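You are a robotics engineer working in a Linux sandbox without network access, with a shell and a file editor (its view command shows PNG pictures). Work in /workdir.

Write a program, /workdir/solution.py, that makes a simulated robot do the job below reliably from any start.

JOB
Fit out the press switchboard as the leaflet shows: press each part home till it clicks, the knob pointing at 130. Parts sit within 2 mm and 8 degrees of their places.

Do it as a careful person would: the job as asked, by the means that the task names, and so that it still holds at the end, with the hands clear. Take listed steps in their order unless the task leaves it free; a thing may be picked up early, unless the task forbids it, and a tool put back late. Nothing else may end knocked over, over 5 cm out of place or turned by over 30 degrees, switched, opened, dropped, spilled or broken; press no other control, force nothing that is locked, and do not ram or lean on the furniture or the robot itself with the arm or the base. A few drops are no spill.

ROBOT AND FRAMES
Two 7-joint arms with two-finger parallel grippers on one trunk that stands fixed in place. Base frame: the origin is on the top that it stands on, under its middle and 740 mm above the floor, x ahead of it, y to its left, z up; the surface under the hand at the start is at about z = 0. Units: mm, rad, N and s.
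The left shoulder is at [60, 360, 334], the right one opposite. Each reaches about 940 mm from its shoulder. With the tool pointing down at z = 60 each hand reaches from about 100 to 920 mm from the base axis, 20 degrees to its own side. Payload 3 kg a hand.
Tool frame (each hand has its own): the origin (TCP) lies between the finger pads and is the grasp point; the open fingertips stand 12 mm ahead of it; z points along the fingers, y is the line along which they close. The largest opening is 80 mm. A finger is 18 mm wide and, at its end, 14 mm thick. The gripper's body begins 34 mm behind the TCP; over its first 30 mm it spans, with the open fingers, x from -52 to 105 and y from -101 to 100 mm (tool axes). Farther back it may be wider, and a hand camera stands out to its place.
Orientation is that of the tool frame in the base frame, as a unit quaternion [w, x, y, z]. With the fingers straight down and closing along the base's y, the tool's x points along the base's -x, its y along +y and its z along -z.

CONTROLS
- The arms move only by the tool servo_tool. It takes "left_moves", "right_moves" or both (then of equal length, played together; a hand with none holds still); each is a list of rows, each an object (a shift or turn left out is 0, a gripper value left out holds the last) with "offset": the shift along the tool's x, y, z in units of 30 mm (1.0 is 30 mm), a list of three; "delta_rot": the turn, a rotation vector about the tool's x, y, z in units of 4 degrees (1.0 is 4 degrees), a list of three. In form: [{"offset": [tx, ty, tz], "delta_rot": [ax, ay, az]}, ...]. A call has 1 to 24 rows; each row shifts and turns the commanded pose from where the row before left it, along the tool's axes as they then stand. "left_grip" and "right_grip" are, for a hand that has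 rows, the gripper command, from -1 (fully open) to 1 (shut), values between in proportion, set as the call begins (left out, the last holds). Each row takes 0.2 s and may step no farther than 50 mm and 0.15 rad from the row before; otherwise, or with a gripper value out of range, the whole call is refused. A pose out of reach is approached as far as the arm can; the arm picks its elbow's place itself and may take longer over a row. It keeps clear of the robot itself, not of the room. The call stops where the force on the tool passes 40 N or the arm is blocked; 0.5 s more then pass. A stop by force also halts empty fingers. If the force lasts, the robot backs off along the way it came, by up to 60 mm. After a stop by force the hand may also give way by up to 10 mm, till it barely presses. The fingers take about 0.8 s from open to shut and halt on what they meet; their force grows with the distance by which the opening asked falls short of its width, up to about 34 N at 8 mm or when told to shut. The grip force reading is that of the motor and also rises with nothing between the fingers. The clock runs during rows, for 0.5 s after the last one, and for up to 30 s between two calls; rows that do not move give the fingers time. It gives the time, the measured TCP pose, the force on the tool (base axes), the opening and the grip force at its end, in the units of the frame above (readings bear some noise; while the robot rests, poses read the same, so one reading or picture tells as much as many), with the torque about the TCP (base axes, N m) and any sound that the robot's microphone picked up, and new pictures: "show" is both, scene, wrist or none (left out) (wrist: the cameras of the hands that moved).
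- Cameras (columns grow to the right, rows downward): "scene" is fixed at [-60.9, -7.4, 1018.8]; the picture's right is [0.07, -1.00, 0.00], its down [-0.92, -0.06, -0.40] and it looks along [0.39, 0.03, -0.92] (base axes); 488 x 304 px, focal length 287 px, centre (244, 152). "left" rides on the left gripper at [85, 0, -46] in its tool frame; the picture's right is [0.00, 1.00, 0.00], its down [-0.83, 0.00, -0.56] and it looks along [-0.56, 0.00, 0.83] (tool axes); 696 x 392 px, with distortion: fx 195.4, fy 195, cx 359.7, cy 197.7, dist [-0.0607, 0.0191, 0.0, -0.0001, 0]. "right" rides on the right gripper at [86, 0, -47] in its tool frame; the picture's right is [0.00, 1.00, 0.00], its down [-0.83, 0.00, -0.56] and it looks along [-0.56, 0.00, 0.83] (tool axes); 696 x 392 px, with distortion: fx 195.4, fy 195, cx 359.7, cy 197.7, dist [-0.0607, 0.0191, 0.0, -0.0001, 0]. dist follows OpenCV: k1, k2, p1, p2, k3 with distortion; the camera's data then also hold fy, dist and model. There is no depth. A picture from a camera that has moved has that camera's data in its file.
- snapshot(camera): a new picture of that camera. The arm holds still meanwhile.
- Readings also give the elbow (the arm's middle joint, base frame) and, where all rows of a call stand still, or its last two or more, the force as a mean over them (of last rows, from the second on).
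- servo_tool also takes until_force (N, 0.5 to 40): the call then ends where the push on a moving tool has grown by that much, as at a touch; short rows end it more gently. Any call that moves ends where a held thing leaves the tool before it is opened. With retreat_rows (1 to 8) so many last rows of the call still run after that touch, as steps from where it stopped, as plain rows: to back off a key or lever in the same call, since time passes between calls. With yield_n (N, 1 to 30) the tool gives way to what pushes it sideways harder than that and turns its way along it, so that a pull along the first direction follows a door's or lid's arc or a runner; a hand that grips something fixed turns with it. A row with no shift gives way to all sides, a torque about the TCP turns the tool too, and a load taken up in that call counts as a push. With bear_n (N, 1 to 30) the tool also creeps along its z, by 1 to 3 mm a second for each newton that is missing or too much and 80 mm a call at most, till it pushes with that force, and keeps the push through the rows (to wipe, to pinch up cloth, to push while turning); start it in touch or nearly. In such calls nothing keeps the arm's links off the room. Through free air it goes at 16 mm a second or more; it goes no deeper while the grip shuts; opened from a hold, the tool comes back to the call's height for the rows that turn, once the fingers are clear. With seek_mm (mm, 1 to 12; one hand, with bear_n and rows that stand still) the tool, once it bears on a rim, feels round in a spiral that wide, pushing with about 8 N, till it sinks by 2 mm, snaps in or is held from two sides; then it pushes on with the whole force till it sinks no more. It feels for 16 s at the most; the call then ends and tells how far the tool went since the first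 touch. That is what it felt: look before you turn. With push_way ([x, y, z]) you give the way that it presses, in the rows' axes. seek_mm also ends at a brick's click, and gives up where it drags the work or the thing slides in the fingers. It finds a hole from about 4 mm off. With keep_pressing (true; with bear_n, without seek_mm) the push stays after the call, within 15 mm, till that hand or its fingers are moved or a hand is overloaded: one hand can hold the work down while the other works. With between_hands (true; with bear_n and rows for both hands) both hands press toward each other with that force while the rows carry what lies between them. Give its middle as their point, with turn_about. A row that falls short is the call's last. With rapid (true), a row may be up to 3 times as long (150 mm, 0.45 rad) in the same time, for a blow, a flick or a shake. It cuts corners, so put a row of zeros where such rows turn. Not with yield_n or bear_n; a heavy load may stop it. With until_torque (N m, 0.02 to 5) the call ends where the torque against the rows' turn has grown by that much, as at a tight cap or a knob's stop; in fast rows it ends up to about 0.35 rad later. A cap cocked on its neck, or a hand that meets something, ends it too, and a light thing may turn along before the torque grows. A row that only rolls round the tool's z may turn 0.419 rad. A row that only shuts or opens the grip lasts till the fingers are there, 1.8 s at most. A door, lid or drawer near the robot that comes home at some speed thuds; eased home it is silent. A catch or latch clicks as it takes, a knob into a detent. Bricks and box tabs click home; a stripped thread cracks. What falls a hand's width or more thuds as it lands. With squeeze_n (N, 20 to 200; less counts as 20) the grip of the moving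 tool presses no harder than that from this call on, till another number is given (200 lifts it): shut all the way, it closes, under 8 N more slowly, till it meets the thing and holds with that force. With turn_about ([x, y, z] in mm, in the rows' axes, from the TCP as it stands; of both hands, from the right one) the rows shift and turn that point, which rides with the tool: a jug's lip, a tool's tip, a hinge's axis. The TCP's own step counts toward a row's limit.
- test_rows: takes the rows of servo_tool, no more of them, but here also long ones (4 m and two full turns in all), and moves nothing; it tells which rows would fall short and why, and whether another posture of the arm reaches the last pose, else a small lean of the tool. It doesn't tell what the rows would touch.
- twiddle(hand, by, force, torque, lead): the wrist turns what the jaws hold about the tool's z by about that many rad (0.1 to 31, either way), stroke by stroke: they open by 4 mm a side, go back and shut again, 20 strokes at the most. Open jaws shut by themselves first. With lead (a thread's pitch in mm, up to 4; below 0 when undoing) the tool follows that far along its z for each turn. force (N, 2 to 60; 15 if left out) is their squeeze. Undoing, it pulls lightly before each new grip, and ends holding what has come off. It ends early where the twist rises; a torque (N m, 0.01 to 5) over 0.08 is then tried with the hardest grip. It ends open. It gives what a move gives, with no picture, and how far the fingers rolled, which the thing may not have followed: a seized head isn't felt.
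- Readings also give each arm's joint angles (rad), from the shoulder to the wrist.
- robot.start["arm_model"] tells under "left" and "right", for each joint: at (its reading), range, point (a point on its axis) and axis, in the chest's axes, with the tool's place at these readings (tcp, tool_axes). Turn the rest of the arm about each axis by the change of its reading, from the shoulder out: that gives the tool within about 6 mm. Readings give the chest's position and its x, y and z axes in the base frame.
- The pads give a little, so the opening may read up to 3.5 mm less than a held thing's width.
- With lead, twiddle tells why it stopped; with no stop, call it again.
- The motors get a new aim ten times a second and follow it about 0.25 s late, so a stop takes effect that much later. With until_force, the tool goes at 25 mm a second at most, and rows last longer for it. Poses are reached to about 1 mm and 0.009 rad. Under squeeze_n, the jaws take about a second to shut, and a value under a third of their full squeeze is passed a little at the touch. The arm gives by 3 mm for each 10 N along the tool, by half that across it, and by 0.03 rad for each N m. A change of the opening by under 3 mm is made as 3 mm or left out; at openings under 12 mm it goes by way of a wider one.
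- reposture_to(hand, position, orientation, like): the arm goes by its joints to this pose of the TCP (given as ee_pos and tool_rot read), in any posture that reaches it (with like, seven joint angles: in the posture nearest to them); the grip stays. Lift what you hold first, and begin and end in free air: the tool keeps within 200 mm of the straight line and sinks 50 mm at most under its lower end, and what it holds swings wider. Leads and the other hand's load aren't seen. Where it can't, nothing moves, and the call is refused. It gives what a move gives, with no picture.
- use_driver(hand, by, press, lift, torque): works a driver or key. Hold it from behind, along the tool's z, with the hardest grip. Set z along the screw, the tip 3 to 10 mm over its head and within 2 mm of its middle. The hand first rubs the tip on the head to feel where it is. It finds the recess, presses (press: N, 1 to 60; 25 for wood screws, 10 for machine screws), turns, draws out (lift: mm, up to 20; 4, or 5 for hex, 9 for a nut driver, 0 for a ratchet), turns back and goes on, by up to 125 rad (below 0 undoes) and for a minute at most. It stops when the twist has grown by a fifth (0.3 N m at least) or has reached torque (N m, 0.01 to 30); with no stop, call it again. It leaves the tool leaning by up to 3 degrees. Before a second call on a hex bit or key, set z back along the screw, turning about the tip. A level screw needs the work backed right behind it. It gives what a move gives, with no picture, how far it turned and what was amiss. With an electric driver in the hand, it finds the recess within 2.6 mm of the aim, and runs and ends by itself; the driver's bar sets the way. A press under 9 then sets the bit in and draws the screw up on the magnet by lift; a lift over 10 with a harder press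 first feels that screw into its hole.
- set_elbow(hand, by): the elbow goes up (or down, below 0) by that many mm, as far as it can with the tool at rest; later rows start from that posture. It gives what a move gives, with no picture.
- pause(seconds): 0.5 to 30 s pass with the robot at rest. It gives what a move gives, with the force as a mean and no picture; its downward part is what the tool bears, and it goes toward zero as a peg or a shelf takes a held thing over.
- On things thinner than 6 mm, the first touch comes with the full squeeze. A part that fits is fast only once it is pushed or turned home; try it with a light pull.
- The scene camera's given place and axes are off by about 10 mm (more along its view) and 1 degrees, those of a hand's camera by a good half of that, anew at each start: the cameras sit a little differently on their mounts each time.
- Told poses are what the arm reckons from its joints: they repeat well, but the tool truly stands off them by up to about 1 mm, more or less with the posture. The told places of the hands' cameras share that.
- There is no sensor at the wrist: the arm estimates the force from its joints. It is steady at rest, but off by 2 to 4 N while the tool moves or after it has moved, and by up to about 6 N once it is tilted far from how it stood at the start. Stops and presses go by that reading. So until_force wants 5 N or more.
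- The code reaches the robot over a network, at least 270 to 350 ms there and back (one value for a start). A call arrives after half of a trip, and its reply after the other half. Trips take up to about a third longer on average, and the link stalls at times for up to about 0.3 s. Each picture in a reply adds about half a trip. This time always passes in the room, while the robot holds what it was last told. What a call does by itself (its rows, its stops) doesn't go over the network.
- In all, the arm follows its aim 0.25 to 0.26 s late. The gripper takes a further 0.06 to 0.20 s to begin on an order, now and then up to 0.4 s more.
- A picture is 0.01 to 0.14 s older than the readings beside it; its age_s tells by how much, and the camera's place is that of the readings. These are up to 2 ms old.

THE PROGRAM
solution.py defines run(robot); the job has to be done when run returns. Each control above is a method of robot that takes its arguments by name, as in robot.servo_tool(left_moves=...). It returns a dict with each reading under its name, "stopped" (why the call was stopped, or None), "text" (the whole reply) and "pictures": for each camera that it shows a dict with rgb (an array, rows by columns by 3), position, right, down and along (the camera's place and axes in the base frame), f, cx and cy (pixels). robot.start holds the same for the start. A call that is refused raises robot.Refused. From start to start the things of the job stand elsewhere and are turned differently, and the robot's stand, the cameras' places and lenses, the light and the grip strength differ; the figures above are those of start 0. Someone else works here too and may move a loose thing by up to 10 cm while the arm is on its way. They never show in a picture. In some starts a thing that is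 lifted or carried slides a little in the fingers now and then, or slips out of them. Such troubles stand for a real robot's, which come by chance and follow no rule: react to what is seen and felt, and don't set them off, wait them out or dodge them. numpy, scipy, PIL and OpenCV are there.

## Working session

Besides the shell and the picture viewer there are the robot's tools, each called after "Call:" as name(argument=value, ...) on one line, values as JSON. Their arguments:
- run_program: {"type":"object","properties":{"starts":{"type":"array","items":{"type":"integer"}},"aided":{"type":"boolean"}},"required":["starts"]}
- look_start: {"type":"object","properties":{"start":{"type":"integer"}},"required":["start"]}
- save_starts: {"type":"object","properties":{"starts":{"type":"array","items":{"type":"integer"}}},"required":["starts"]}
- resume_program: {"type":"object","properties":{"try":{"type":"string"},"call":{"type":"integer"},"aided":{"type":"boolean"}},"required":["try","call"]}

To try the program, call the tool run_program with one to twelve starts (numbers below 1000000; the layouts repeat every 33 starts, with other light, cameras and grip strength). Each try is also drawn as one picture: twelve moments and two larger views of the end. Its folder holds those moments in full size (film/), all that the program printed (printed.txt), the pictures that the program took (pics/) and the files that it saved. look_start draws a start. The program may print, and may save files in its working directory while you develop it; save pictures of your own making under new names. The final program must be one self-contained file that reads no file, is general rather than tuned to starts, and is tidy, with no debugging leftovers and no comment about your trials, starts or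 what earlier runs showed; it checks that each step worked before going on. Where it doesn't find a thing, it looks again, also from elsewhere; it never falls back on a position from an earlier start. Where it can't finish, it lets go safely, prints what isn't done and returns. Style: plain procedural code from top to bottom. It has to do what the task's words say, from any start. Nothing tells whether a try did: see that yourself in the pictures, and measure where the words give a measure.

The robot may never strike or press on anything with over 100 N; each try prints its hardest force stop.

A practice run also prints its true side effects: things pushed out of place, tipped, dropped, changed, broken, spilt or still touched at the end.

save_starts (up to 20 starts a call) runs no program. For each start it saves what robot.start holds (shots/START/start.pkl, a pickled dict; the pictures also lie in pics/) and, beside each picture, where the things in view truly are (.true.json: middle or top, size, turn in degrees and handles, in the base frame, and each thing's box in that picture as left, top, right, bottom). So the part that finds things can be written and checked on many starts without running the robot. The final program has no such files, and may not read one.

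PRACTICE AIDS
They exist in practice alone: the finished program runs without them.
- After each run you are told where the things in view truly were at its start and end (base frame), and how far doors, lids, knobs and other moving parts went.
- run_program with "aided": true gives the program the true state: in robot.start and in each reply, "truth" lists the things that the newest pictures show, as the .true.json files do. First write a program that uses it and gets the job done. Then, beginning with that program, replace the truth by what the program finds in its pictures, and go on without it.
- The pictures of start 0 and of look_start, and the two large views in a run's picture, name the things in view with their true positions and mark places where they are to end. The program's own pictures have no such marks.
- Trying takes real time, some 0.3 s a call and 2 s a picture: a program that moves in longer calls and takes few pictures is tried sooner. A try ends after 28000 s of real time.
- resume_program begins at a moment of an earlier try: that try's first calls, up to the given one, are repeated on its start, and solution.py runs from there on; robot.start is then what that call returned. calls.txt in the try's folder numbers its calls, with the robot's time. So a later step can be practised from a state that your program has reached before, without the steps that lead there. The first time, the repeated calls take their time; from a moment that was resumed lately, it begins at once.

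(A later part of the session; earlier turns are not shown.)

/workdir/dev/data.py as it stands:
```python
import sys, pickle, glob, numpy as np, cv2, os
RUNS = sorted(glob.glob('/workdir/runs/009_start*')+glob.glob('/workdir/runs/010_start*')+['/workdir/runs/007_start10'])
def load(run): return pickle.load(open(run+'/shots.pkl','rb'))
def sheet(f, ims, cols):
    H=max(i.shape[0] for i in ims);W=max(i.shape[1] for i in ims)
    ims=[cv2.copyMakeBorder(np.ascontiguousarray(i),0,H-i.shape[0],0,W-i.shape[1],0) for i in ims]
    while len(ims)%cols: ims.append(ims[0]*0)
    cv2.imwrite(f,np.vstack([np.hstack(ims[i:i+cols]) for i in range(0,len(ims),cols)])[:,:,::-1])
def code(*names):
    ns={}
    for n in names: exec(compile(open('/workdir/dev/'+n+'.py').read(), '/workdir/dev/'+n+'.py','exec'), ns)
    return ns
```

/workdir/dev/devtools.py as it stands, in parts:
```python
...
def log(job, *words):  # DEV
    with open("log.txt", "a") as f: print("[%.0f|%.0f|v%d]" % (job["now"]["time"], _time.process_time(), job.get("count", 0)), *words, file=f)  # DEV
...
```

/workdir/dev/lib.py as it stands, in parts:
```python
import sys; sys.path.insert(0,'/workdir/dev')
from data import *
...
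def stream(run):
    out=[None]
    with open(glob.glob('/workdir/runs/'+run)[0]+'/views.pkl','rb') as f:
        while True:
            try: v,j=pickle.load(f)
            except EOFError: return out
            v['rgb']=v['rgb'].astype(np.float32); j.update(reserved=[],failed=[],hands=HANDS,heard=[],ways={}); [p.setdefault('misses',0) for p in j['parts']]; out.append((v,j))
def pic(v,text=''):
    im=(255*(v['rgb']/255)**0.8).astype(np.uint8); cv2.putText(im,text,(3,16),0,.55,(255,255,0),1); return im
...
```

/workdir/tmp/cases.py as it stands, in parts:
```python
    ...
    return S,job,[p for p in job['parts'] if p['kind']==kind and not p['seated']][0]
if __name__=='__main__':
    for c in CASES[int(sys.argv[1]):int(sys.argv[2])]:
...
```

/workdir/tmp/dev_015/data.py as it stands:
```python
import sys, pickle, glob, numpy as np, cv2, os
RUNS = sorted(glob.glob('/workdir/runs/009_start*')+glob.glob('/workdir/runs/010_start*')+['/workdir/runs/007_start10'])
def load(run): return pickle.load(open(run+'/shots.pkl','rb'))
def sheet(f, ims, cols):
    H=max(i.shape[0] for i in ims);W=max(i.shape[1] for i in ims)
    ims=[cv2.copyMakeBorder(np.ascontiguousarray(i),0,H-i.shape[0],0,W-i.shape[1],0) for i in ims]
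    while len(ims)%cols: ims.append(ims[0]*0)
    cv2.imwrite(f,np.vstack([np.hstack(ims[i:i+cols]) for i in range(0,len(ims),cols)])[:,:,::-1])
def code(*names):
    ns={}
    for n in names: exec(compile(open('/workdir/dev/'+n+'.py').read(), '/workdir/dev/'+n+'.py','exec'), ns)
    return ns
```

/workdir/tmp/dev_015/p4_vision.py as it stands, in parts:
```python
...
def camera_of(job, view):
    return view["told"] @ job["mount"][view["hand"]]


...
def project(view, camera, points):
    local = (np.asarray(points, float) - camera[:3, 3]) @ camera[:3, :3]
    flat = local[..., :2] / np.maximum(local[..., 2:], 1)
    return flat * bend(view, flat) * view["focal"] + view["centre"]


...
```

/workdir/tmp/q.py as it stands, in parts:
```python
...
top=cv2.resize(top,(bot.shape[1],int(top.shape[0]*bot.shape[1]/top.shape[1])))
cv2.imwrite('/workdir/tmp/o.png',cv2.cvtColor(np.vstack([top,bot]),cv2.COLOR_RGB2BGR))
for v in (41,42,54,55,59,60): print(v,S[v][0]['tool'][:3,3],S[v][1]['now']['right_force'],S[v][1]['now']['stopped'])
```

Call:
run_program(starts=[25,28,30,18,2,8,9,12,13,14,20,27], aided=true)

```text
start 25: the program ran to its end; ended at 416 s after 212 calls; force stops 0; side effects: none; picture: runs/028_start25/film.png
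truly, at the start (base frame, mm): fuse carrier middle [361.0, 172.0, 24.0], turned 14.0 degrees; fuse carrier middle [183.0, 89.0, 12.0], turned 170.0 degrees; heater relay middle [377.0, 284.0, 27.0], turned -132.0 degrees; press timer middle [212.0, 257.0, 31.0], turned -180.0 degrees; red pilot lamp middle [264.0, -229.0, 23.0], turned -120.0 degrees; green pilot lamp middle [212.0, -325.0, 11.0], turned -11.0 degrees; heat knob middle [276.0, -325.0, 22.0], turned -72.0 degrees; terminal cover middle [357.0, -285.0, 23.0], turned -39.0 degrees; switchboard leaflet middle [630.0, -230.0, 133.0], turned -89.0 degrees; blue work shorts middle [626.0, 320.0, 33.0], its own corners (two of the hem, then the upper outer ends) [[573.0, 328.0, 1.0], [578.0, 211.0, 1.0], [687.0, 197.0, 3.0], [714.0, 346.0, 3.0]], the middle of its top edge [642.0, 242.0, 1.0], 18% lying open; press switchboard middle [365.0, -20.0, 41.0], turned -90.0 degrees; electrical parts board middle [365.0, -20.0, 13.0], turned -90.0 degrees
truly, at the end (base frame, mm): fuse carrier middle [361.0, 172.0, 24.0], turned 14.0 degrees; fuse carrier middle [344.0, 70.0, 68.0], turned -129.0 degrees; heater relay middle [377.0, 284.0, 27.0], turned -132.0 degrees; press timer middle [212.0, 257.0, 31.0], turned -180.0 degrees; red pilot lamp middle [264.0, -229.0, 23.0], turned -120.0 degrees; green pilot lamp middle [212.0, -325.0, 11.0], turned -11.0 degrees; heat knob middle [406.0, -110.0, 76.0], turned -91.0 degrees; terminal cover middle [357.0, -285.0, 23.0], turned -39.0 degrees; press switchboard middle [365.0, -20.0, 41.0], turned -90.0 degrees; electrical parts board middle [365.0, -20.0, 13.0], turned -90.0 degrees; switchboard leaflet middle [630.0, -230.0, 133.0], turned -89.0 degrees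; blue work shorts middle [626.0, 320.0, 33.0], its own corners (two of the hem, then the upper outer ends) [[573.0, 328.0, 1.0], [578.0, 211.0, 1.0], [687.0, 197.0, 3.0], [714.0, 346.0, 3.0]], the middle of its top edge [642.0, 242.0, 1.0], 18% lying open

start 28: the program ran to its end; ended at 333 s after 179 calls; force stops 0; side effects: none; picture: runs/028_start28/film.png
truly, at the start (base frame, mm): fuse carrier middle [138.0, -218.0, 12.0], turned 177.0 degrees; fuse carrier middle [275.0, -27.0, 24.0], turned 12.0 degrees; heater relay middle [211.0, -17.0, 27.0], turned 157.0 degrees; press timer middle [262.0, -135.0, 49.0], turned 43.0 degrees; red pilot lamp middle [149.0, -641.0, 15.0], turned -137.0 degrees; green pilot lamp middle [138.0, -730.0, 11.0], turned 129.0 degrees; heat knob middle [220.0, -585.0, 22.0], turned 55.0 degrees; terminal cover middle [317.0, -638.0, 23.0], turned 126.0 degrees; blue work shorts middle [576.0, -31.0, 33.0], its own corners (two of the hem, then the upper outer ends) [[524.0, -22.0, 1.0], [529.0, -139.0, 1.0], [637.0, -153.0, 3.0], [664.0, -4.0, 3.0]], the middle of its top edge [592.0, -109.0, 1.0], 18% lying open
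truly, at the end (base frame, mm): fuse carrier middle [138.0, -218.0, 12.0], turned 177.0 degrees; fuse carrier middle [350.0, -409.0, 70.0], turned 90.0 degrees; heater relay middle [211.0, -17.0, 27.0], turned 158.0 degrees; press timer middle [262.0, -135.0, 49.0], turned 43.0 degrees; red pilot lamp middle [149.0, -641.0, 15.0], turned -137.0 degrees; green pilot lamp middle [138.0, -730.0, 11.0], turned 129.0 degrees; heat knob middle [318.0, -479.0, 67.0], turned -108.0 degrees; terminal cover middle [317.0, -638.0, 23.0], turned 126.0 degrees; press switchboard middle [315.0, -370.0, 41.0], turned -90.0 degrees; electrical parts board middle [315.0, -370.0, 13.0], turned -90.0 degrees; switchboard leaflet middle [567.0, -584.0, 133.0], turned -88.0 degrees; wooden stacking cup middle [260.0, 640.0, 17.0], turned -90.0 degrees

start 30: the program ran to its end; ended at 831 s after 403 calls; force stops 0; side effects: none; picture: runs/028_start30/film.png
truly, at the start (base frame, mm): fuse carrier middle [303.0, -225.0, 24.0], turned -90.0 degrees; fuse carrier middle [212.0, -383.0, 20.0], turned -133.0 degrees; heater relay middle [291.0, -129.0, 27.0], turned -19.0 degrees; press timer middle [375.0, -119.0, 34.0], turned 117.0 degrees; red pilot lamp middle [185.0, -749.0, 11.0], turned 173.0 degrees; green pilot lamp middle [244.0, -660.0, 23.0], turned 126.0 degrees; heat knob middle [253.0, -775.0, 22.0], turned 50.0 degrees; terminal cover middle [454.0, -686.0, 23.0], turned -24.0 degrees; blue work shorts middle [626.0, -130.0, 33.0], its own corners (two of the hem, then the upper outer ends) [[574.0, -122.0, 1.0], [579.0, -239.0, 1.0], [687.0, -253.0, 3.0], [714.0, -104.0, 3.0]], the middle of its top edge [643.0, -208.0, 1.0], 18% lying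 open; press switchboard middle [365.0, -470.0, 41.0], turned -90.0 degrees; electrical parts board middle [365.0, -470.0, 13.0], turned -90.0 degrees
truly, at the end (base frame, mm): fuse carrier middle [406.0, -408.0, 74.0], turned 90.0 degrees; fuse carrier middle [393.0, -514.0, 64.0], turned 96.0 degrees; heater relay middle [291.0, -129.0, 27.0], turned -11.0 degrees; press timer middle [375.0, -119.0, 34.0], turned 77.0 degrees; red pilot lamp middle [185.0, -749.0, 11.0], turned 173.0 degrees; green pilot lamp middle [244.0, -660.0, 23.0], turned 126.0 degrees; heat knob middle [266.0, -633.0, 28.0], turned -27.0 degrees; terminal cover middle [454.0, -686.0, 23.0], turned -24.0 degrees; press switchboard middle [365.0, -470.0, 41.0], turned -90.0 degrees; electrical parts board middle [365.0, -470.0, 13.0], turned -90.0 degrees; switchboard leaflet middle [622.0, -669.0, 133.0], turned -91.0 degrees; pressed foil bowl middle [303.0, 791.0, 17.0], turned -90.0 degrees

start 18: the program ran to its end; ended at 374 s after 202 calls; force stops 0; side effects: none; picture: runs/028_start18/film.png
truly, at the start (base frame, mm): fuse carrier middle [356.0, 270.0, 24.0], turned -53.0 degrees; fuse carrier middle [209.0, 67.0, 19.0], turned -124.0 degrees; heater relay middle [234.0, 170.0, 27.0], turned 165.0 degrees; press timer middle [313.0, 410.0, 34.0], turned 134.0 degrees; red pilot lamp middle [302.0, -342.0, 11.0], turned -151.0 degrees; green pilot lamp middle [307.0, -257.0, 23.0], turned 144.0 degrees; heat knob middle [253.0, -288.0, 22.0], turned -161.0 degrees; terminal cover middle [456.0, -98.0, 23.0], turned 160.0 degrees; switchboard leaflet middle [619.0, -120.0, 133.0], turned -90.0 degrees; blue work shorts middle [626.0, 420.0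, 33.0], its own corners (two of the hem, then the upper outer ends) [[573.0, 428.0, 1.0], [578.0, 311.0, 1.0], [687.0, 297.0, 3.0], [714.0, 446.0, 3.0]], the middle of its top edge [642.0, 342.0, 1.0], 18% lying open; press switchboard middle [365.0, 80.0, 41.0], turned -90.0 degrees; electrical parts board middle [365.0, 80.0, 13.0], turned -90.0 degrees
truly, at the end (base frame, mm): fuse carrier middle [356.0, 270.0, 24.0], turned -53.0 degrees; fuse carrier middle [330.0, 172.0, 66.0], turned 106.0 degrees; heater relay middle [234.0, 170.0, 27.0], turned 165.0 degrees; press timer middle [313.0, 410.0, 34.0], turned 113.0 degrees; red pilot lamp middle [302.0, -342.0, 11.0], turned -151.0 degrees; green pilot lamp middle [307.0, -257.0, 23.0], turned 144.0 degrees; heat knob middle [401.0, 81.0, 76.0], turned -91.0 degrees; terminal cover middle [456.0, -98.0, 23.0], turned 160.0 degrees; press switchboard middle [365.0, 80.0, 41.0], turned -90.0 degrees; electrical parts board middle [365.0, 80.0, 13.0], turned -90.0 degrees; switchboard leaflet middle [619.0, -120.0, 133.0], turned -90.0 degrees; blue work shorts middle [626.0, 420.0, 33.0], its own corners (two of the hem, then the upper outer ends) [[573.0, 428.0, 1.0], [578.0, 311.0, 1.0], [687.0, 297.0, 3.0], [714.0, 446.0, 3.0]], the middle of its top edge [642.0, 342.0, 1.0], 18% lying open

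start 2: the program ran to its end; ended at 360 s after 193 calls; force stops 0; side effects: none; picture: runs/028_start2/film.png
truly, at the start (base frame, mm): fuse carrier middle [303.0, -136.0, 24.0], turned 142.0 degrees; fuse carrier middle [207.0, -272.0, 14.0], turned 175.0 degrees; heater relay middle [362.0, -289.0, 27.0], turned -61.0 degrees; press timer middle [445.0, -108.0, 34.0], turned 73.0 degrees; red pilot lamp middle [161.0, -787.0, 11.0], turned 22.0 degrees; green pilot lamp middle [272.0, -739.0, 23.0], turned -75.0 degrees; heat knob middle [284.0, -844.0, 22.0], turned 106.0 degrees; terminal cover middle [399.0, -748.0, 23.0], turned 94.0 degrees; blue work shorts middle [626.0, -130.0, 33.0], its own corners (two of the hem, then the upper outer ends) [[574.0, -122.0, 1.0], [579.0, -239.0, 1.0], [687.0, -253.0, 3.0], [714.0, -104.0, 3.0]], the middle of its top edge [643.0, -208.0, 1.0], 18% lying open; press switchboard middle [365.0, -470.0, 41.0], turned -90.0 degrees; electrical parts board middle [365.0, -470.0, 13.0], turned -90.0 degrees; switchboard leaflet middle [627.0, -644.0, 133.0], turned -92.0 degrees
truly, at the end (base frame, mm): fuse carrier middle [329.0, -380.0, 66.0], turned 100.0 degrees; fuse carrier middle [186.0, -224.0, 12.0], turned -6.0 degrees; heater relay middle [362.0, -289.0, 27.0], turned -45.0 degrees; press timer middle [445.0, -108.0, 34.0], turned 72.0 degrees; red pilot lamp middle [161.0, -787.0, 11.0], turned 22.0 degrees; green pilot lamp middle [272.0, -739.0, 23.0], turned -75.0 degrees; heat knob middle [410.0, -441.0, 62.0], turned -80.0 degrees; terminal cover middle [399.0, -748.0, 23.0], turned 94.0 degrees; press switchboard middle [365.0, -470.0, 41.0], turned -90.0 degrees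; electrical parts board middle [365.0, -470.0, 13.0], turned -90.0 degrees; switchboard leaflet middle [627.0, -644.0, 133.0], turned -92.0 degrees; blue work shorts middle [626.0, -130.0, 33.0], its own corners (two of the hem, then the upper outer ends) [[574.0, -122.0, 1.0], [579.0, -239.0, 1.0], [687.0, -253.0, 3.0], [714.0, -104.0, 3.0]], the middle of its top edge [643.0, -208.0, 1.0], 18% lying open; pressed foil bowl middle [303.0, 791.0, 17.0], turned -90.0 degrees

start 8: the program ran to its end; ended at 699 s after 356 calls; force stops 0; side effects: none; picture: runs/028_start8/film.png
truly, at the start (base frame, mm): fuse carrier middle [401.0, -12.0, 24.0], turned -109.0 degrees; fuse carrier middle [230.0, -133.0, 26.0], turned 92.0 degrees; heater relay middle [337.0, -41.0, 28.0], turned 167.0 degrees; press timer middle [425.0, -152.0, 34.0], turned 15.0 degrees; red pilot lamp middle [232.0, -607.0, 23.0], turned -73.0 degrees; green pilot lamp middle [186.0, -798.0, 11.0], turned 98.0 degrees; heat knob middle [204.0, -694.0, 22.0], turned 116.0 degrees; terminal cover middle [316.0, -626.0, 23.0], turned 22.0 degrees; blue work shorts middle [576.0, -31.0, 33.0], its own corners (two of the hem, then the upper outer ends) [[524.0, -22.0, 1.0], [529.0, -139.0, 1.0], [637.0, -153.0, 3.0], [664.0, -4.0, 3.0]], the middle of its top edge [592.0, -109.0, 1.0], 18% lying open
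truly, at the end (base frame, mm): fuse carrier middle [308.0, -385.0, 81.0], turned 92.0 degrees; fuse carrier middle [356.0, -308.0, 74.0], turned -90.0 degrees; heater relay middle [337.0, -41.0, 28.0], turned 167.0 degrees; press timer middle [425.0, -152.0, 34.0], turned 0.0 degrees; red pilot lamp middle [232.0, -607.0, 23.0], turned -73.0 degrees; green pilot lamp middle [186.0, -798.0, 11.0], turned 98.0 degrees; heat knob middle [332.0, -279.0, 76.0], turned -89.0 degrees; terminal cover middle [316.0, -626.0, 23.0], turned 22.0 degrees; press switchboard middle [315.0, -370.0, 41.0], turned -90.0 degrees; electrical parts board middle [315.0, -370.0, 13.0], turned -90.0 degrees; blue work shorts middle [576.0, -31.0, 33.0], its own corners (two of the hem, then the upper outer ends) [[524.0, -22.0, 1.0], [529.0, -139.0, 1.0], [637.0, -153.0, 3.0], [664.0, -4.0, 3.0]], the middle of its top edge [592.0, -109.0, 1.0], 18% lying open; switchboard leaflet middle [575.0, -559.0, 133.0], turned -91.0 degrees; wooden stacking cup middle [260.0, 640.0, 17.0], turned -90.0 degrees

start 9: the program ran to its end; ended at 435 s after 221 calls; force stops 1, the hardest at 40 N; side effects: none; picture: runs/028_start9/film.png
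truly, at the start (base frame, mm): fuse carrier middle [206.0, 117.0, 19.0], turned -128.0 degrees; fuse carrier middle [212.0, 249.0, 12.0], turned 180.0 degrees; heater relay middle [351.0, 454.0, 27.0], turned 108.0 degrees; press timer middle [425.0, 290.0, 49.0], turned -90.0 degrees; red pilot lamp middle [145.0, -199.0, 11.0], turned 143.0 degrees; green pilot lamp middle [309.0, -222.0, 23.0], turned -167.0 degrees; heat knob middle [253.0, -312.0, 16.0], turned 44.0 degrees; terminal cover middle [387.0, -157.0, 23.0], turned 27.0 degrees; switchboard leaflet middle [626.0, -122.0, 133.0], turned -90.0 degrees; blue work shorts middle [626.0, 419.0, 33.0], its own corners (two of the hem, then the upper outer ends) [[574.0, 428.0, 1.0], [579.0, 311.0, 1.0], [687.0, 297.0, 3.0], [714.0, 446.0, 3.0]], the middle of its top edge [642.0, 341.0, 1.0], 18% lying open; press switchboard middle [365.0, 80.0, 41.0], turned -90.0 degrees; electrical parts board middle [365.0, 80.0, 13.0], turned -90.0 degrees
truly, at the end (base frame, mm): fuse carrier middle [382.0, 39.0, 66.0], turned 83.0 degrees; fuse carrier middle [212.0, 249.0, 12.0], turned 180.0 degrees; heater relay middle [351.0, 454.0, 27.0], turned 108.0 degrees; press timer middle [425.0, 290.0, 49.0], turned -90.0 degrees; red pilot lamp middle [145.0, -199.0, 11.0], turned 143.0 degrees; green pilot lamp middle [309.0, -222.0, 23.0], turned -167.0 degrees; heat knob middle [159.0, 95.0, 10.0], turned -173.0 degrees; terminal cover middle [387.0, -157.0, 23.0], turned 28.0 degrees; press switchboard middle [365.0, 80.0, 41.0], turned -90.0 degrees; electrical parts board middle [365.0, 80.0, 13.0], turned -90.0 degrees

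start 12: the program ran to its end; ended at 408 s after 213 calls; force stops 0; side effects: none; picture: runs/028_start12/film.png
truly, at the start (base frame, mm): fuse carrier middle [428.0, 453.0, 24.0], turned 115.0 degrees; fuse carrier middle [201.0, -23.0, 19.0], turned -170.0 degrees; heater relay middle [235.0, 187.0, 27.0], turned -174.0 degrees; press timer middle [335.0, 457.0, 34.0], turned 98.0 degrees; red pilot lamp middle [185.0, -246.0, 11.0], turned 173.0 degrees; green pilot lamp middle [248.0, -220.0, 23.0], turned -16.0 degrees; heat knob middle [264.0, -310.0, 17.0], turned -72.0 degrees; terminal cover middle [425.0, -105.0, 23.0], turned -73.0 degrees; switchboard leaflet middle [626.0, -173.0, 133.0], turned -90.0 degrees; blue work shorts middle [626.0, 419.0, 33.0], its own corners (two of the hem, then the upper outer ends) [[574.0, 428.0, 1.0], [579.0, 311.0, 1.0], [687.0, 297.0, 3.0], [714.0, 446.0, 3.0]], the middle of its top edge [642.0, 341.0, 1.0], 18% lying open; press switchboard middle [365.0, 80.0, 41.0], turned -90.0 degrees; electrical parts board middle [365.0, 80.0, 13.0], turned -90.0 degrees
truly, at the end (base frame, mm): fuse carrier middle [311.0, 118.0, 70.0], turned 89.0 degrees; fuse carrier middle [201.0, -23.0, 19.0], turned -170.0 degrees; heater relay middle [235.0, 187.0, 27.0], turned -172.0 degrees; press timer middle [385.0, -180.0, 46.0], turned 30.0 degrees; red pilot lamp middle [185.0, -246.0, 11.0], turned 173.0 degrees; green pilot lamp middle [248.0, -220.0, 23.0], turned -16.0 degrees; heat knob middle [419.0, -10.0, 76.0], turned -76.0 degrees; terminal cover middle [425.0, -105.0, 23.0], turned -73.0 degrees; press switchboard middle [365.0, 80.0, 41.0], turned -90.0 degrees; electrical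 parts board middle [365.0, 80.0, 13.0], turned -90.0 degrees; switchboard leaflet middle [626.0, -173.0, 133.0], turned -90.0 degrees

start 13: the program ran to its end; ended at 535 s after 265 calls; force stops 0; side effects: none; picture: runs/028_start13/film.png
truly, at the start (base frame, mm): fuse carrier middle [372.0, 268.0, 24.0], turned -103.0 degrees; fuse carrier middle [209.0, -20.0, 12.0], turned -174.0 degrees; heater relay middle [234.0, 162.0, 27.0], turned 159.0 degrees; press timer middle [412.0, 346.0, 34.0], turned 73.0 degrees; red pilot lamp middle [292.0, -191.0, 23.0], turned -21.0 degrees; green pilot lamp middle [241.0, -358.0, 23.0], turned 23.0 degrees; heat knob middle [262.0, -270.0, 22.0], turned 171.0 degrees; terminal cover middle [349.0, -276.0, 23.0], turned -76.0 degrees; switchboard leaflet middle [621.0, -198.0, 133.0], turned -93.0 degrees; blue work shorts middle [626.0, 319.0, 33.0], its own corners (two of the hem, then the upper outer ends) [[574.0, 328.0, 1.0], [579.0, 211.0, 1.0], [687.0, 197.0, 3.0], [714.0, 346.0, 3.0]], the middle of its top edge [642.0, 241.0, 1.0], 18% lying open; press switchboard middle [365.0, -20.0, 41.0], turned -90.0 degrees; electrical parts board middle [365.0, -20.0, 13.0], turned -90.0 degrees
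truly, at the end (base frame, mm): fuse carrier middle [406.0, -60.0, 64.0], turned -91.0 degrees; fuse carrier middle [406.0, 42.0, 74.0], turned 90.0 degrees; heater relay middle [234.0, 162.0, 27.0], turned 159.0 degrees; press timer middle [412.0, 345.0, 34.0], turned 72.0 degrees; red pilot lamp middle [292.0, -191.0, 23.0], turned -21.0 degrees; green pilot lamp middle [241.0, -358.0, 23.0], turned 23.0 degrees; heat knob middle [344.0, 30.0, 68.0], turned -94.0 degrees; terminal cover middle [349.0, -276.0, 23.0], turned -76.0 degrees; press switchboard middle [365.0, -20.0, 41.0], turned -90.0 degrees; electrical parts board middle [365.0, -20.0, 13.0], turned -90.0 degrees; switchboard leaflet middle [621.0, -198.0, 133.0], turned -93.0 degrees; blue work shorts middle [626.0, 319.0, 33.0], its own corners (two of the hem, then the upper outer ends) [[574.0, 328.0, 1.0], [579.0, 211.0, 1.0], [687.0, 197.0, 3.0], [714.0, 346.0, 3.0]], the middle of its top edge [642.0, 241.0, 1.0], 18% lying open

start 14: the program ran to its end; ended at 562 s after 288 calls; force stops 0; side effects: none; picture: runs/028_start14/film.png
truly, at the start (base frame, mm): fuse carrier middle [212.0, 230.0, 12.0], turned -180.0 degrees; fuse carrier middle [384.0, 251.0, 24.0], turned 80.0 degrees; heater relay middle [239.0, 364.0, 27.0], turned -163.0 degrees; press timer middle [467.0, 322.0, 34.0], turned 85.0 degrees; red pilot lamp middle [231.0, -203.0, 23.0], turned 112.0 degrees; heat knob middle [239.0, -276.0, 22.0], turned 14.0 degrees; terminal cover middle [354.0, -141.0, 23.0], turned -144.0 degrees; switchboard leaflet middle [619.0, -144.0, 133.0], turned -89.0 degrees; blue work shorts middle [626.0, 420.0, 33.0], its own corners (two of the hem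, then the upper outer ends) [[573.0, 428.0, 1.0], [578.0, 311.0, 1.0], [687.0, 297.0, 3.0], [714.0, 446.0, 3.0]], the middle of its top edge [642.0, 342.0, 1.0], 18% lying open; press switchboard middle [365.0, 80.0, 41.0], turned -90.0 degrees; electrical parts board middle [365.0, 80.0, 13.0], turned -90.0 degrees
truly, at the end (base frame, mm): fuse carrier middle [426.0, -145.0, 24.0], turned -134.0 degrees; fuse carrier middle [405.0, 142.0, 74.0], turned 90.0 degrees; heater relay middle [239.0, 364.0, 27.0], turned -163.0 degrees; press timer middle [467.0, 322.0, 34.0], turned 57.0 degrees; red pilot lamp middle [231.0, -203.0, 23.0], turned 112.0 degrees; green pilot lamp middle [147.0, 5.0, 11.0], turned -94.0 degrees; heat knob middle [363.0, -26.0, 62.0], turned -88.0 degrees; terminal cover middle [354.0, -141.0, 23.0], turned -144.0 degrees; press switchboard middle [365.0, 80.0, 41.0], turned -90.0 degrees; electrical parts board middle [365.0, 80.0, 13.0], turned -90.0 degrees; switchboard leaflet middle [619.0, -144.0, 133.0], turned -89.0 degrees

start 20: the program ran to its end; ended at 528 s after 268 calls; force stops 0; side effects: none; picture: runs/028_start20/film.png
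truly, at the start (base frame, mm): fuse carrier middle [248.0, -149.0, 24.0], turned 72.0 degrees; fuse carrier middle [165.0, -499.0, 12.0], turned -178.0 degrees; heater relay middle [313.0, -98.0, 27.0], turned -50.0 degrees; press timer middle [472.0, -198.0, 34.0], turned 5.0 degrees; red pilot lamp middle [276.0, -598.0, 23.0], turned -28.0 degrees; green pilot lamp middle [254.0, -734.0, 23.0], turned -172.0 degrees; heat knob middle [240.0, -782.0, 22.0], turned 102.0 degrees; terminal cover middle [418.0, -629.0, 23.0], turned 47.0 degrees; blue work shorts middle [626.0, -80.0, 33.0], its own corners (two of the hem, then the upper outer ends) [[574.0, -72.0, 1.0], [579.0, -189.0, 1.0], [687.0, -203.0, 3.0], [714.0, -54.0, 3.0]], the middle of its top edge [642.0, -158.0, 1.0], 18% lying open
truly, at the end (base frame, mm): fuse carrier middle [413.0, -611.0, 24.0], turned 116.0 degrees; fuse carrier middle [406.0, -358.0, 74.0], turned -90.0 degrees; heater relay middle [313.0, -98.0, 27.0], turned -28.0 degrees; press timer middle [472.0, -198.0, 34.0], turned -6.0 degrees; red pilot lamp middle [276.0, -598.0, 23.0], turned -28.0 degrees; green pilot lamp middle [254.0, -734.0, 23.0], turned -172.0 degrees; heat knob middle [410.0, -329.0, 73.0], turned -96.0 degrees; terminal cover middle [438.0, -637.0, 23.0], turned 25.0 degrees; press switchboard middle [365.0, -420.0, 41.0], turned -90.0 degrees; electrical parts board middle [365.0, -420.0, 13.0], turned -90.0 degrees; blue work shorts middle [626.0, -80.0, 33.0], its own corners (two of the hem, then the upper outer ends) [[574.0, -72.0, 1.0], [579.0, -189.0, 1.0], [687.0, -203.0, 3.0], [714.0, -54.0, 3.0]], the middle of its top edge [642.0, -158.0, 1.0], 18% lying open; switchboard leaflet middle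 [623.0, -659.0, 133.0], turned -88.0 degrees

start 27: the program ran to its end; ended at 519 s after 249 calls; force stops 0; side effects: none; picture: runs/028_start27/film.png
truly, at the start (base frame, mm): fuse carrier middle [462.0, 349.0, 24.0], turned 161.0 degrees; fuse carrier middle [244.0, 231.0, 24.0], turned -97.0 degrees; heater relay middle [432.0, 237.0, 27.0], turned 158.0 degrees; press timer middle [203.0, 154.0, 29.0], turned -180.0 degrees; red pilot lamp middle [233.0, -192.0, 23.0], turned -151.0 degrees; green pilot lamp middle [212.0, -339.0, 11.0], turned -8.0 degrees; heat knob middle [285.0, -390.0, 22.0], turned -25.0 degrees; terminal cover middle [362.0, -208.0, 23.0], turned -10.0 degrees; switchboard leaflet middle [625.0, -214.0, 133.0], turned -89.0 degrees; blue work shorts middle [626.0, 319.0, 33.0], its own corners (two of the hem, then the upper outer ends) [[574.0, 328.0, 1.0], [579.0, 211.0, 1.0], [687.0, 197.0, 3.0], [714.0, 346.0, 3.0]], the middle of its top edge [642.0, 241.0, 1.0], 18% lying open; press switchboard middle [365.0, -20.0, 41.0], turned -90.0 degrees; electrical parts board middle [365.0, -20.0, 13.0], turned -90.0 degrees
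truly, at the end (base frame, mm): fuse carrier middle [405.0, 42.0, 74.0], turned 90.0 degrees; fuse carrier middle [337.0, 41.0, 74.0], turned -55.0 degrees; heater relay middle [432.0, 237.0, 27.0], turned 162.0 degrees; press timer middle [203.0, 154.0, 29.0], turned -180.0 degrees; red pilot lamp middle [233.0, -192.0, 23.0], turned -151.0 degrees; green pilot lamp middle [212.0, -339.0, 11.0], turned -8.0 degrees; heat knob middle [404.0, 7.0, 68.0], turned 180.0 degrees; terminal cover middle [362.0, -208.0, 23.0], turned -10.0 degrees; press switchboard middle [365.0, -20.0, 41.0], turned -90.0 degrees; electrical parts board middle [365.0, -20.0, 13.0], turned -90.0 degrees; switchboard leaflet middle [625.0, -214.0, 133.0], turned -89.0 degrees; blue work shorts middle [626.0, 319.0, 33.0], its own corners (two of the hem, then the upper outer ends) [[574.0, 328.0, 1.0], [579.0, 211.0, 1.0], [687.0, 197.0, 3.0], [714.0, 346.0, 3.0]], the middle of its top edge [642.0, 241.0, 1.0], 18% lying open
```

```bash
cd /workdir; grep -h DROP runs/028_*/log.txt | wc -l; grep "clearing\|shoved\|passed its limit" runs/028_*/log.txt | sed 's/runs.028_//; s/.log.txt//' | cut -c1-170; export OMP_NUM_THREADS=1 OPENBLAS_NUM_THREADS=1; cat > tmp/dropdata.py <<'E'
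import sys; sys.path.insert(0,'/workdir/dev')
from lib import *
def drops():
    out=[]
    for f in sorted(glob.glob('/workdir/runs/028_*/log.txt')):
        S=None
        for l in open(f):
            m=re.search(r'DROP (\w+) (\d+) (\d+) (\d+) (\[.*\])',l)
            if m:
                S=S or stream(f.split('/')[-2]); a,b,c=map(int,m.group(2,3,4)); job=S[c][1]; true=np.array(eval(m.group(5)))
                part=[p for p in job['parts'] if p['kind']==m.group(1) and p['pose'] is None][0]
                out.append(dict(run=f.split('/')[-2][4:],kind=m.group(1),job=job,part=part,true=true,far=[s[0] for s in S[a:b]],near=[s[0] for s in S[b:c+1]]))
    return out
if __name__=='__main__':
    D=drops(); pickle.dump(D,open('/workdir/tmp/drops.pkl','wb'))
    ims=[]
    for d in D:
        if d['true'][2]<55: continue
        v=d['near'][0]; c=project(v,camera_of(d['job'],v),d['true'])
        im=cv2.resize(cv2.getRectSubPix(pic(v),(120,120),(float(c[0]),float(c[1]))),None,fx=2,fy=2,interpolation=cv2.INTER_CUBIC)
        cv2.putText(im,d['run']+d['kind'],(2,12),0,.45,(255,255,0),1); ims.append(im)
    ims+=[ims[0]*0]*(-len(ims)%5)
    cv2.imwrite('/workdir/tmp/o.png',np.vstack([np.hstack(ims[i:i+5]) for i in range(0,len(ims),5)])[...,::-1])
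E
python tmp/dropdata.py
```

```text
24
start12:[206|46|v38] clearing timer left w44 cost 3.8 b42>c48 az30 lay [  20. -260.   23.] [-0. -0. -1.] THEN left w44 cost 0.5 b0>c0 az-22
start30:[348|40|v43] clearing fuse right pushing [  -0. -120.    0.] cost -4.3 c11 z 33
start30:[360|45|v43] clearing fuse right pushing [  -0. -120.    0.] cost -4.1 c11 z 32
start30:[386|45|v44]   shoved [ -0.6 -38.1   2.2] [-0.1 -0.  -0.1] stopped in row 10 (right hand): the force on the tool changed by as much as was asked; the commanded po
start30:[452|54|v54] clearing fuse right pushing [ -31.1 -115.9    0. ] cost -4.2 c11 z 32
start30:[474|54|v55]   shoved [-0.8 -4.1  0.1] [ 0.  -0.1 -0. ] stopped in row 3 (right hand): the force on the tool changed by as much as was asked; the commanded pose n
start30:[491|60|v58] clearing fuse right pushing [ -31.1 -115.9    0. ] cost -4.2 c11 z 32
start30:[523|66|v62] clearing fuse right pushing [ -31.1 -115.9    0. ] cost -0.3 c11 z 32
start30:[544|66|v63]   shoved [-2.5 -9.7  1.5] [-0.1 -0.1  0.3] stopped in row 4 (right hand): the force on the tool changed by as much as was asked; the commanded pose n
start30:[561|71|v66] clearing fuse right pushing [ -31.1 -115.9    0. ] cost -0.8 c11 z 32
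start30:[584|72|v67]   shoved [ -31.3 -116.1   -0.1] [-0.1 -0.2  0.2] None [-0.1, 1.3, 0.6]
```

View /workdir/tmp/o.png

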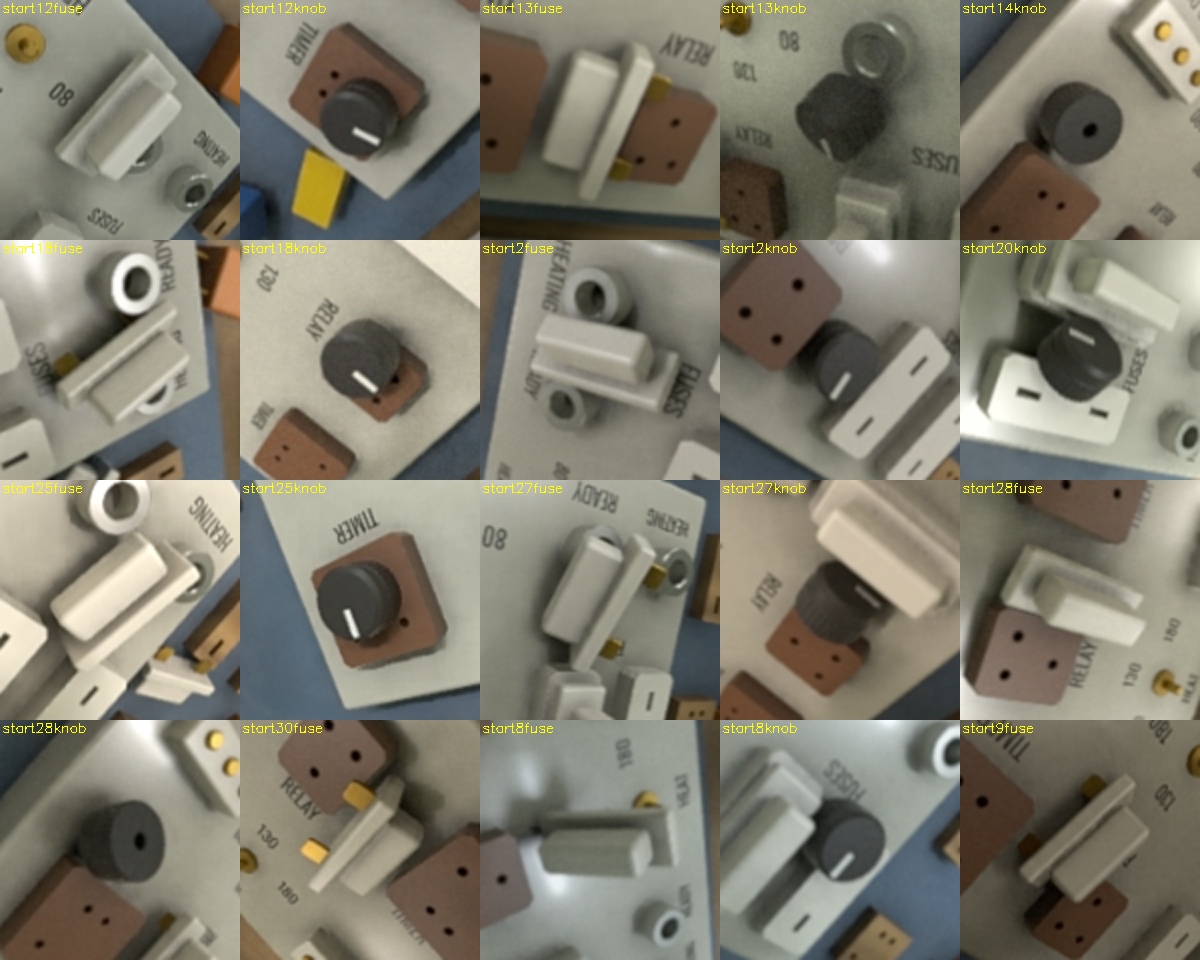

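```bash
cd /workdir; ls dev; wc -l dev/p*.py dev/devtools.py; cat dev/build.sh
```

```text
base0.py
build.sh
collect.py
data.py
devtools.py
ed.py
exp_rep.py
g0.py
lib.py
mont.py
p1_geom.py
p2_models.py
p3_arm.py
p4_vision.py
p5_plan.py
p6_task.py
res.py
show.sh
sum.py
vt.py
x0.py
   104 dev/p1_geom.py
   159 dev/p2_models.py
   390 dev/p3_arm.py
   418 dev/p4_vision.py
   378 dev/p5_plan.py
   471 dev/p6_task.py
    19 dev/devtools.py
  1939 total
#!/bin/bash
cd /workdir/dev
if [ "$1" = final ]; then cat p1_geom.py p2_models.py p3_arm.py p4_vision.py p5_plan.py p6_task.py | grep -v '# DEV$' > ../solution.py
else cat p1_geom.py devtools.py p2_models.py p3_arm.py p4_vision.py p5_plan.py p6_task.py > ../solution.py; fi
python -m py_compile ../solution.py && wc -l ../solution.py
```

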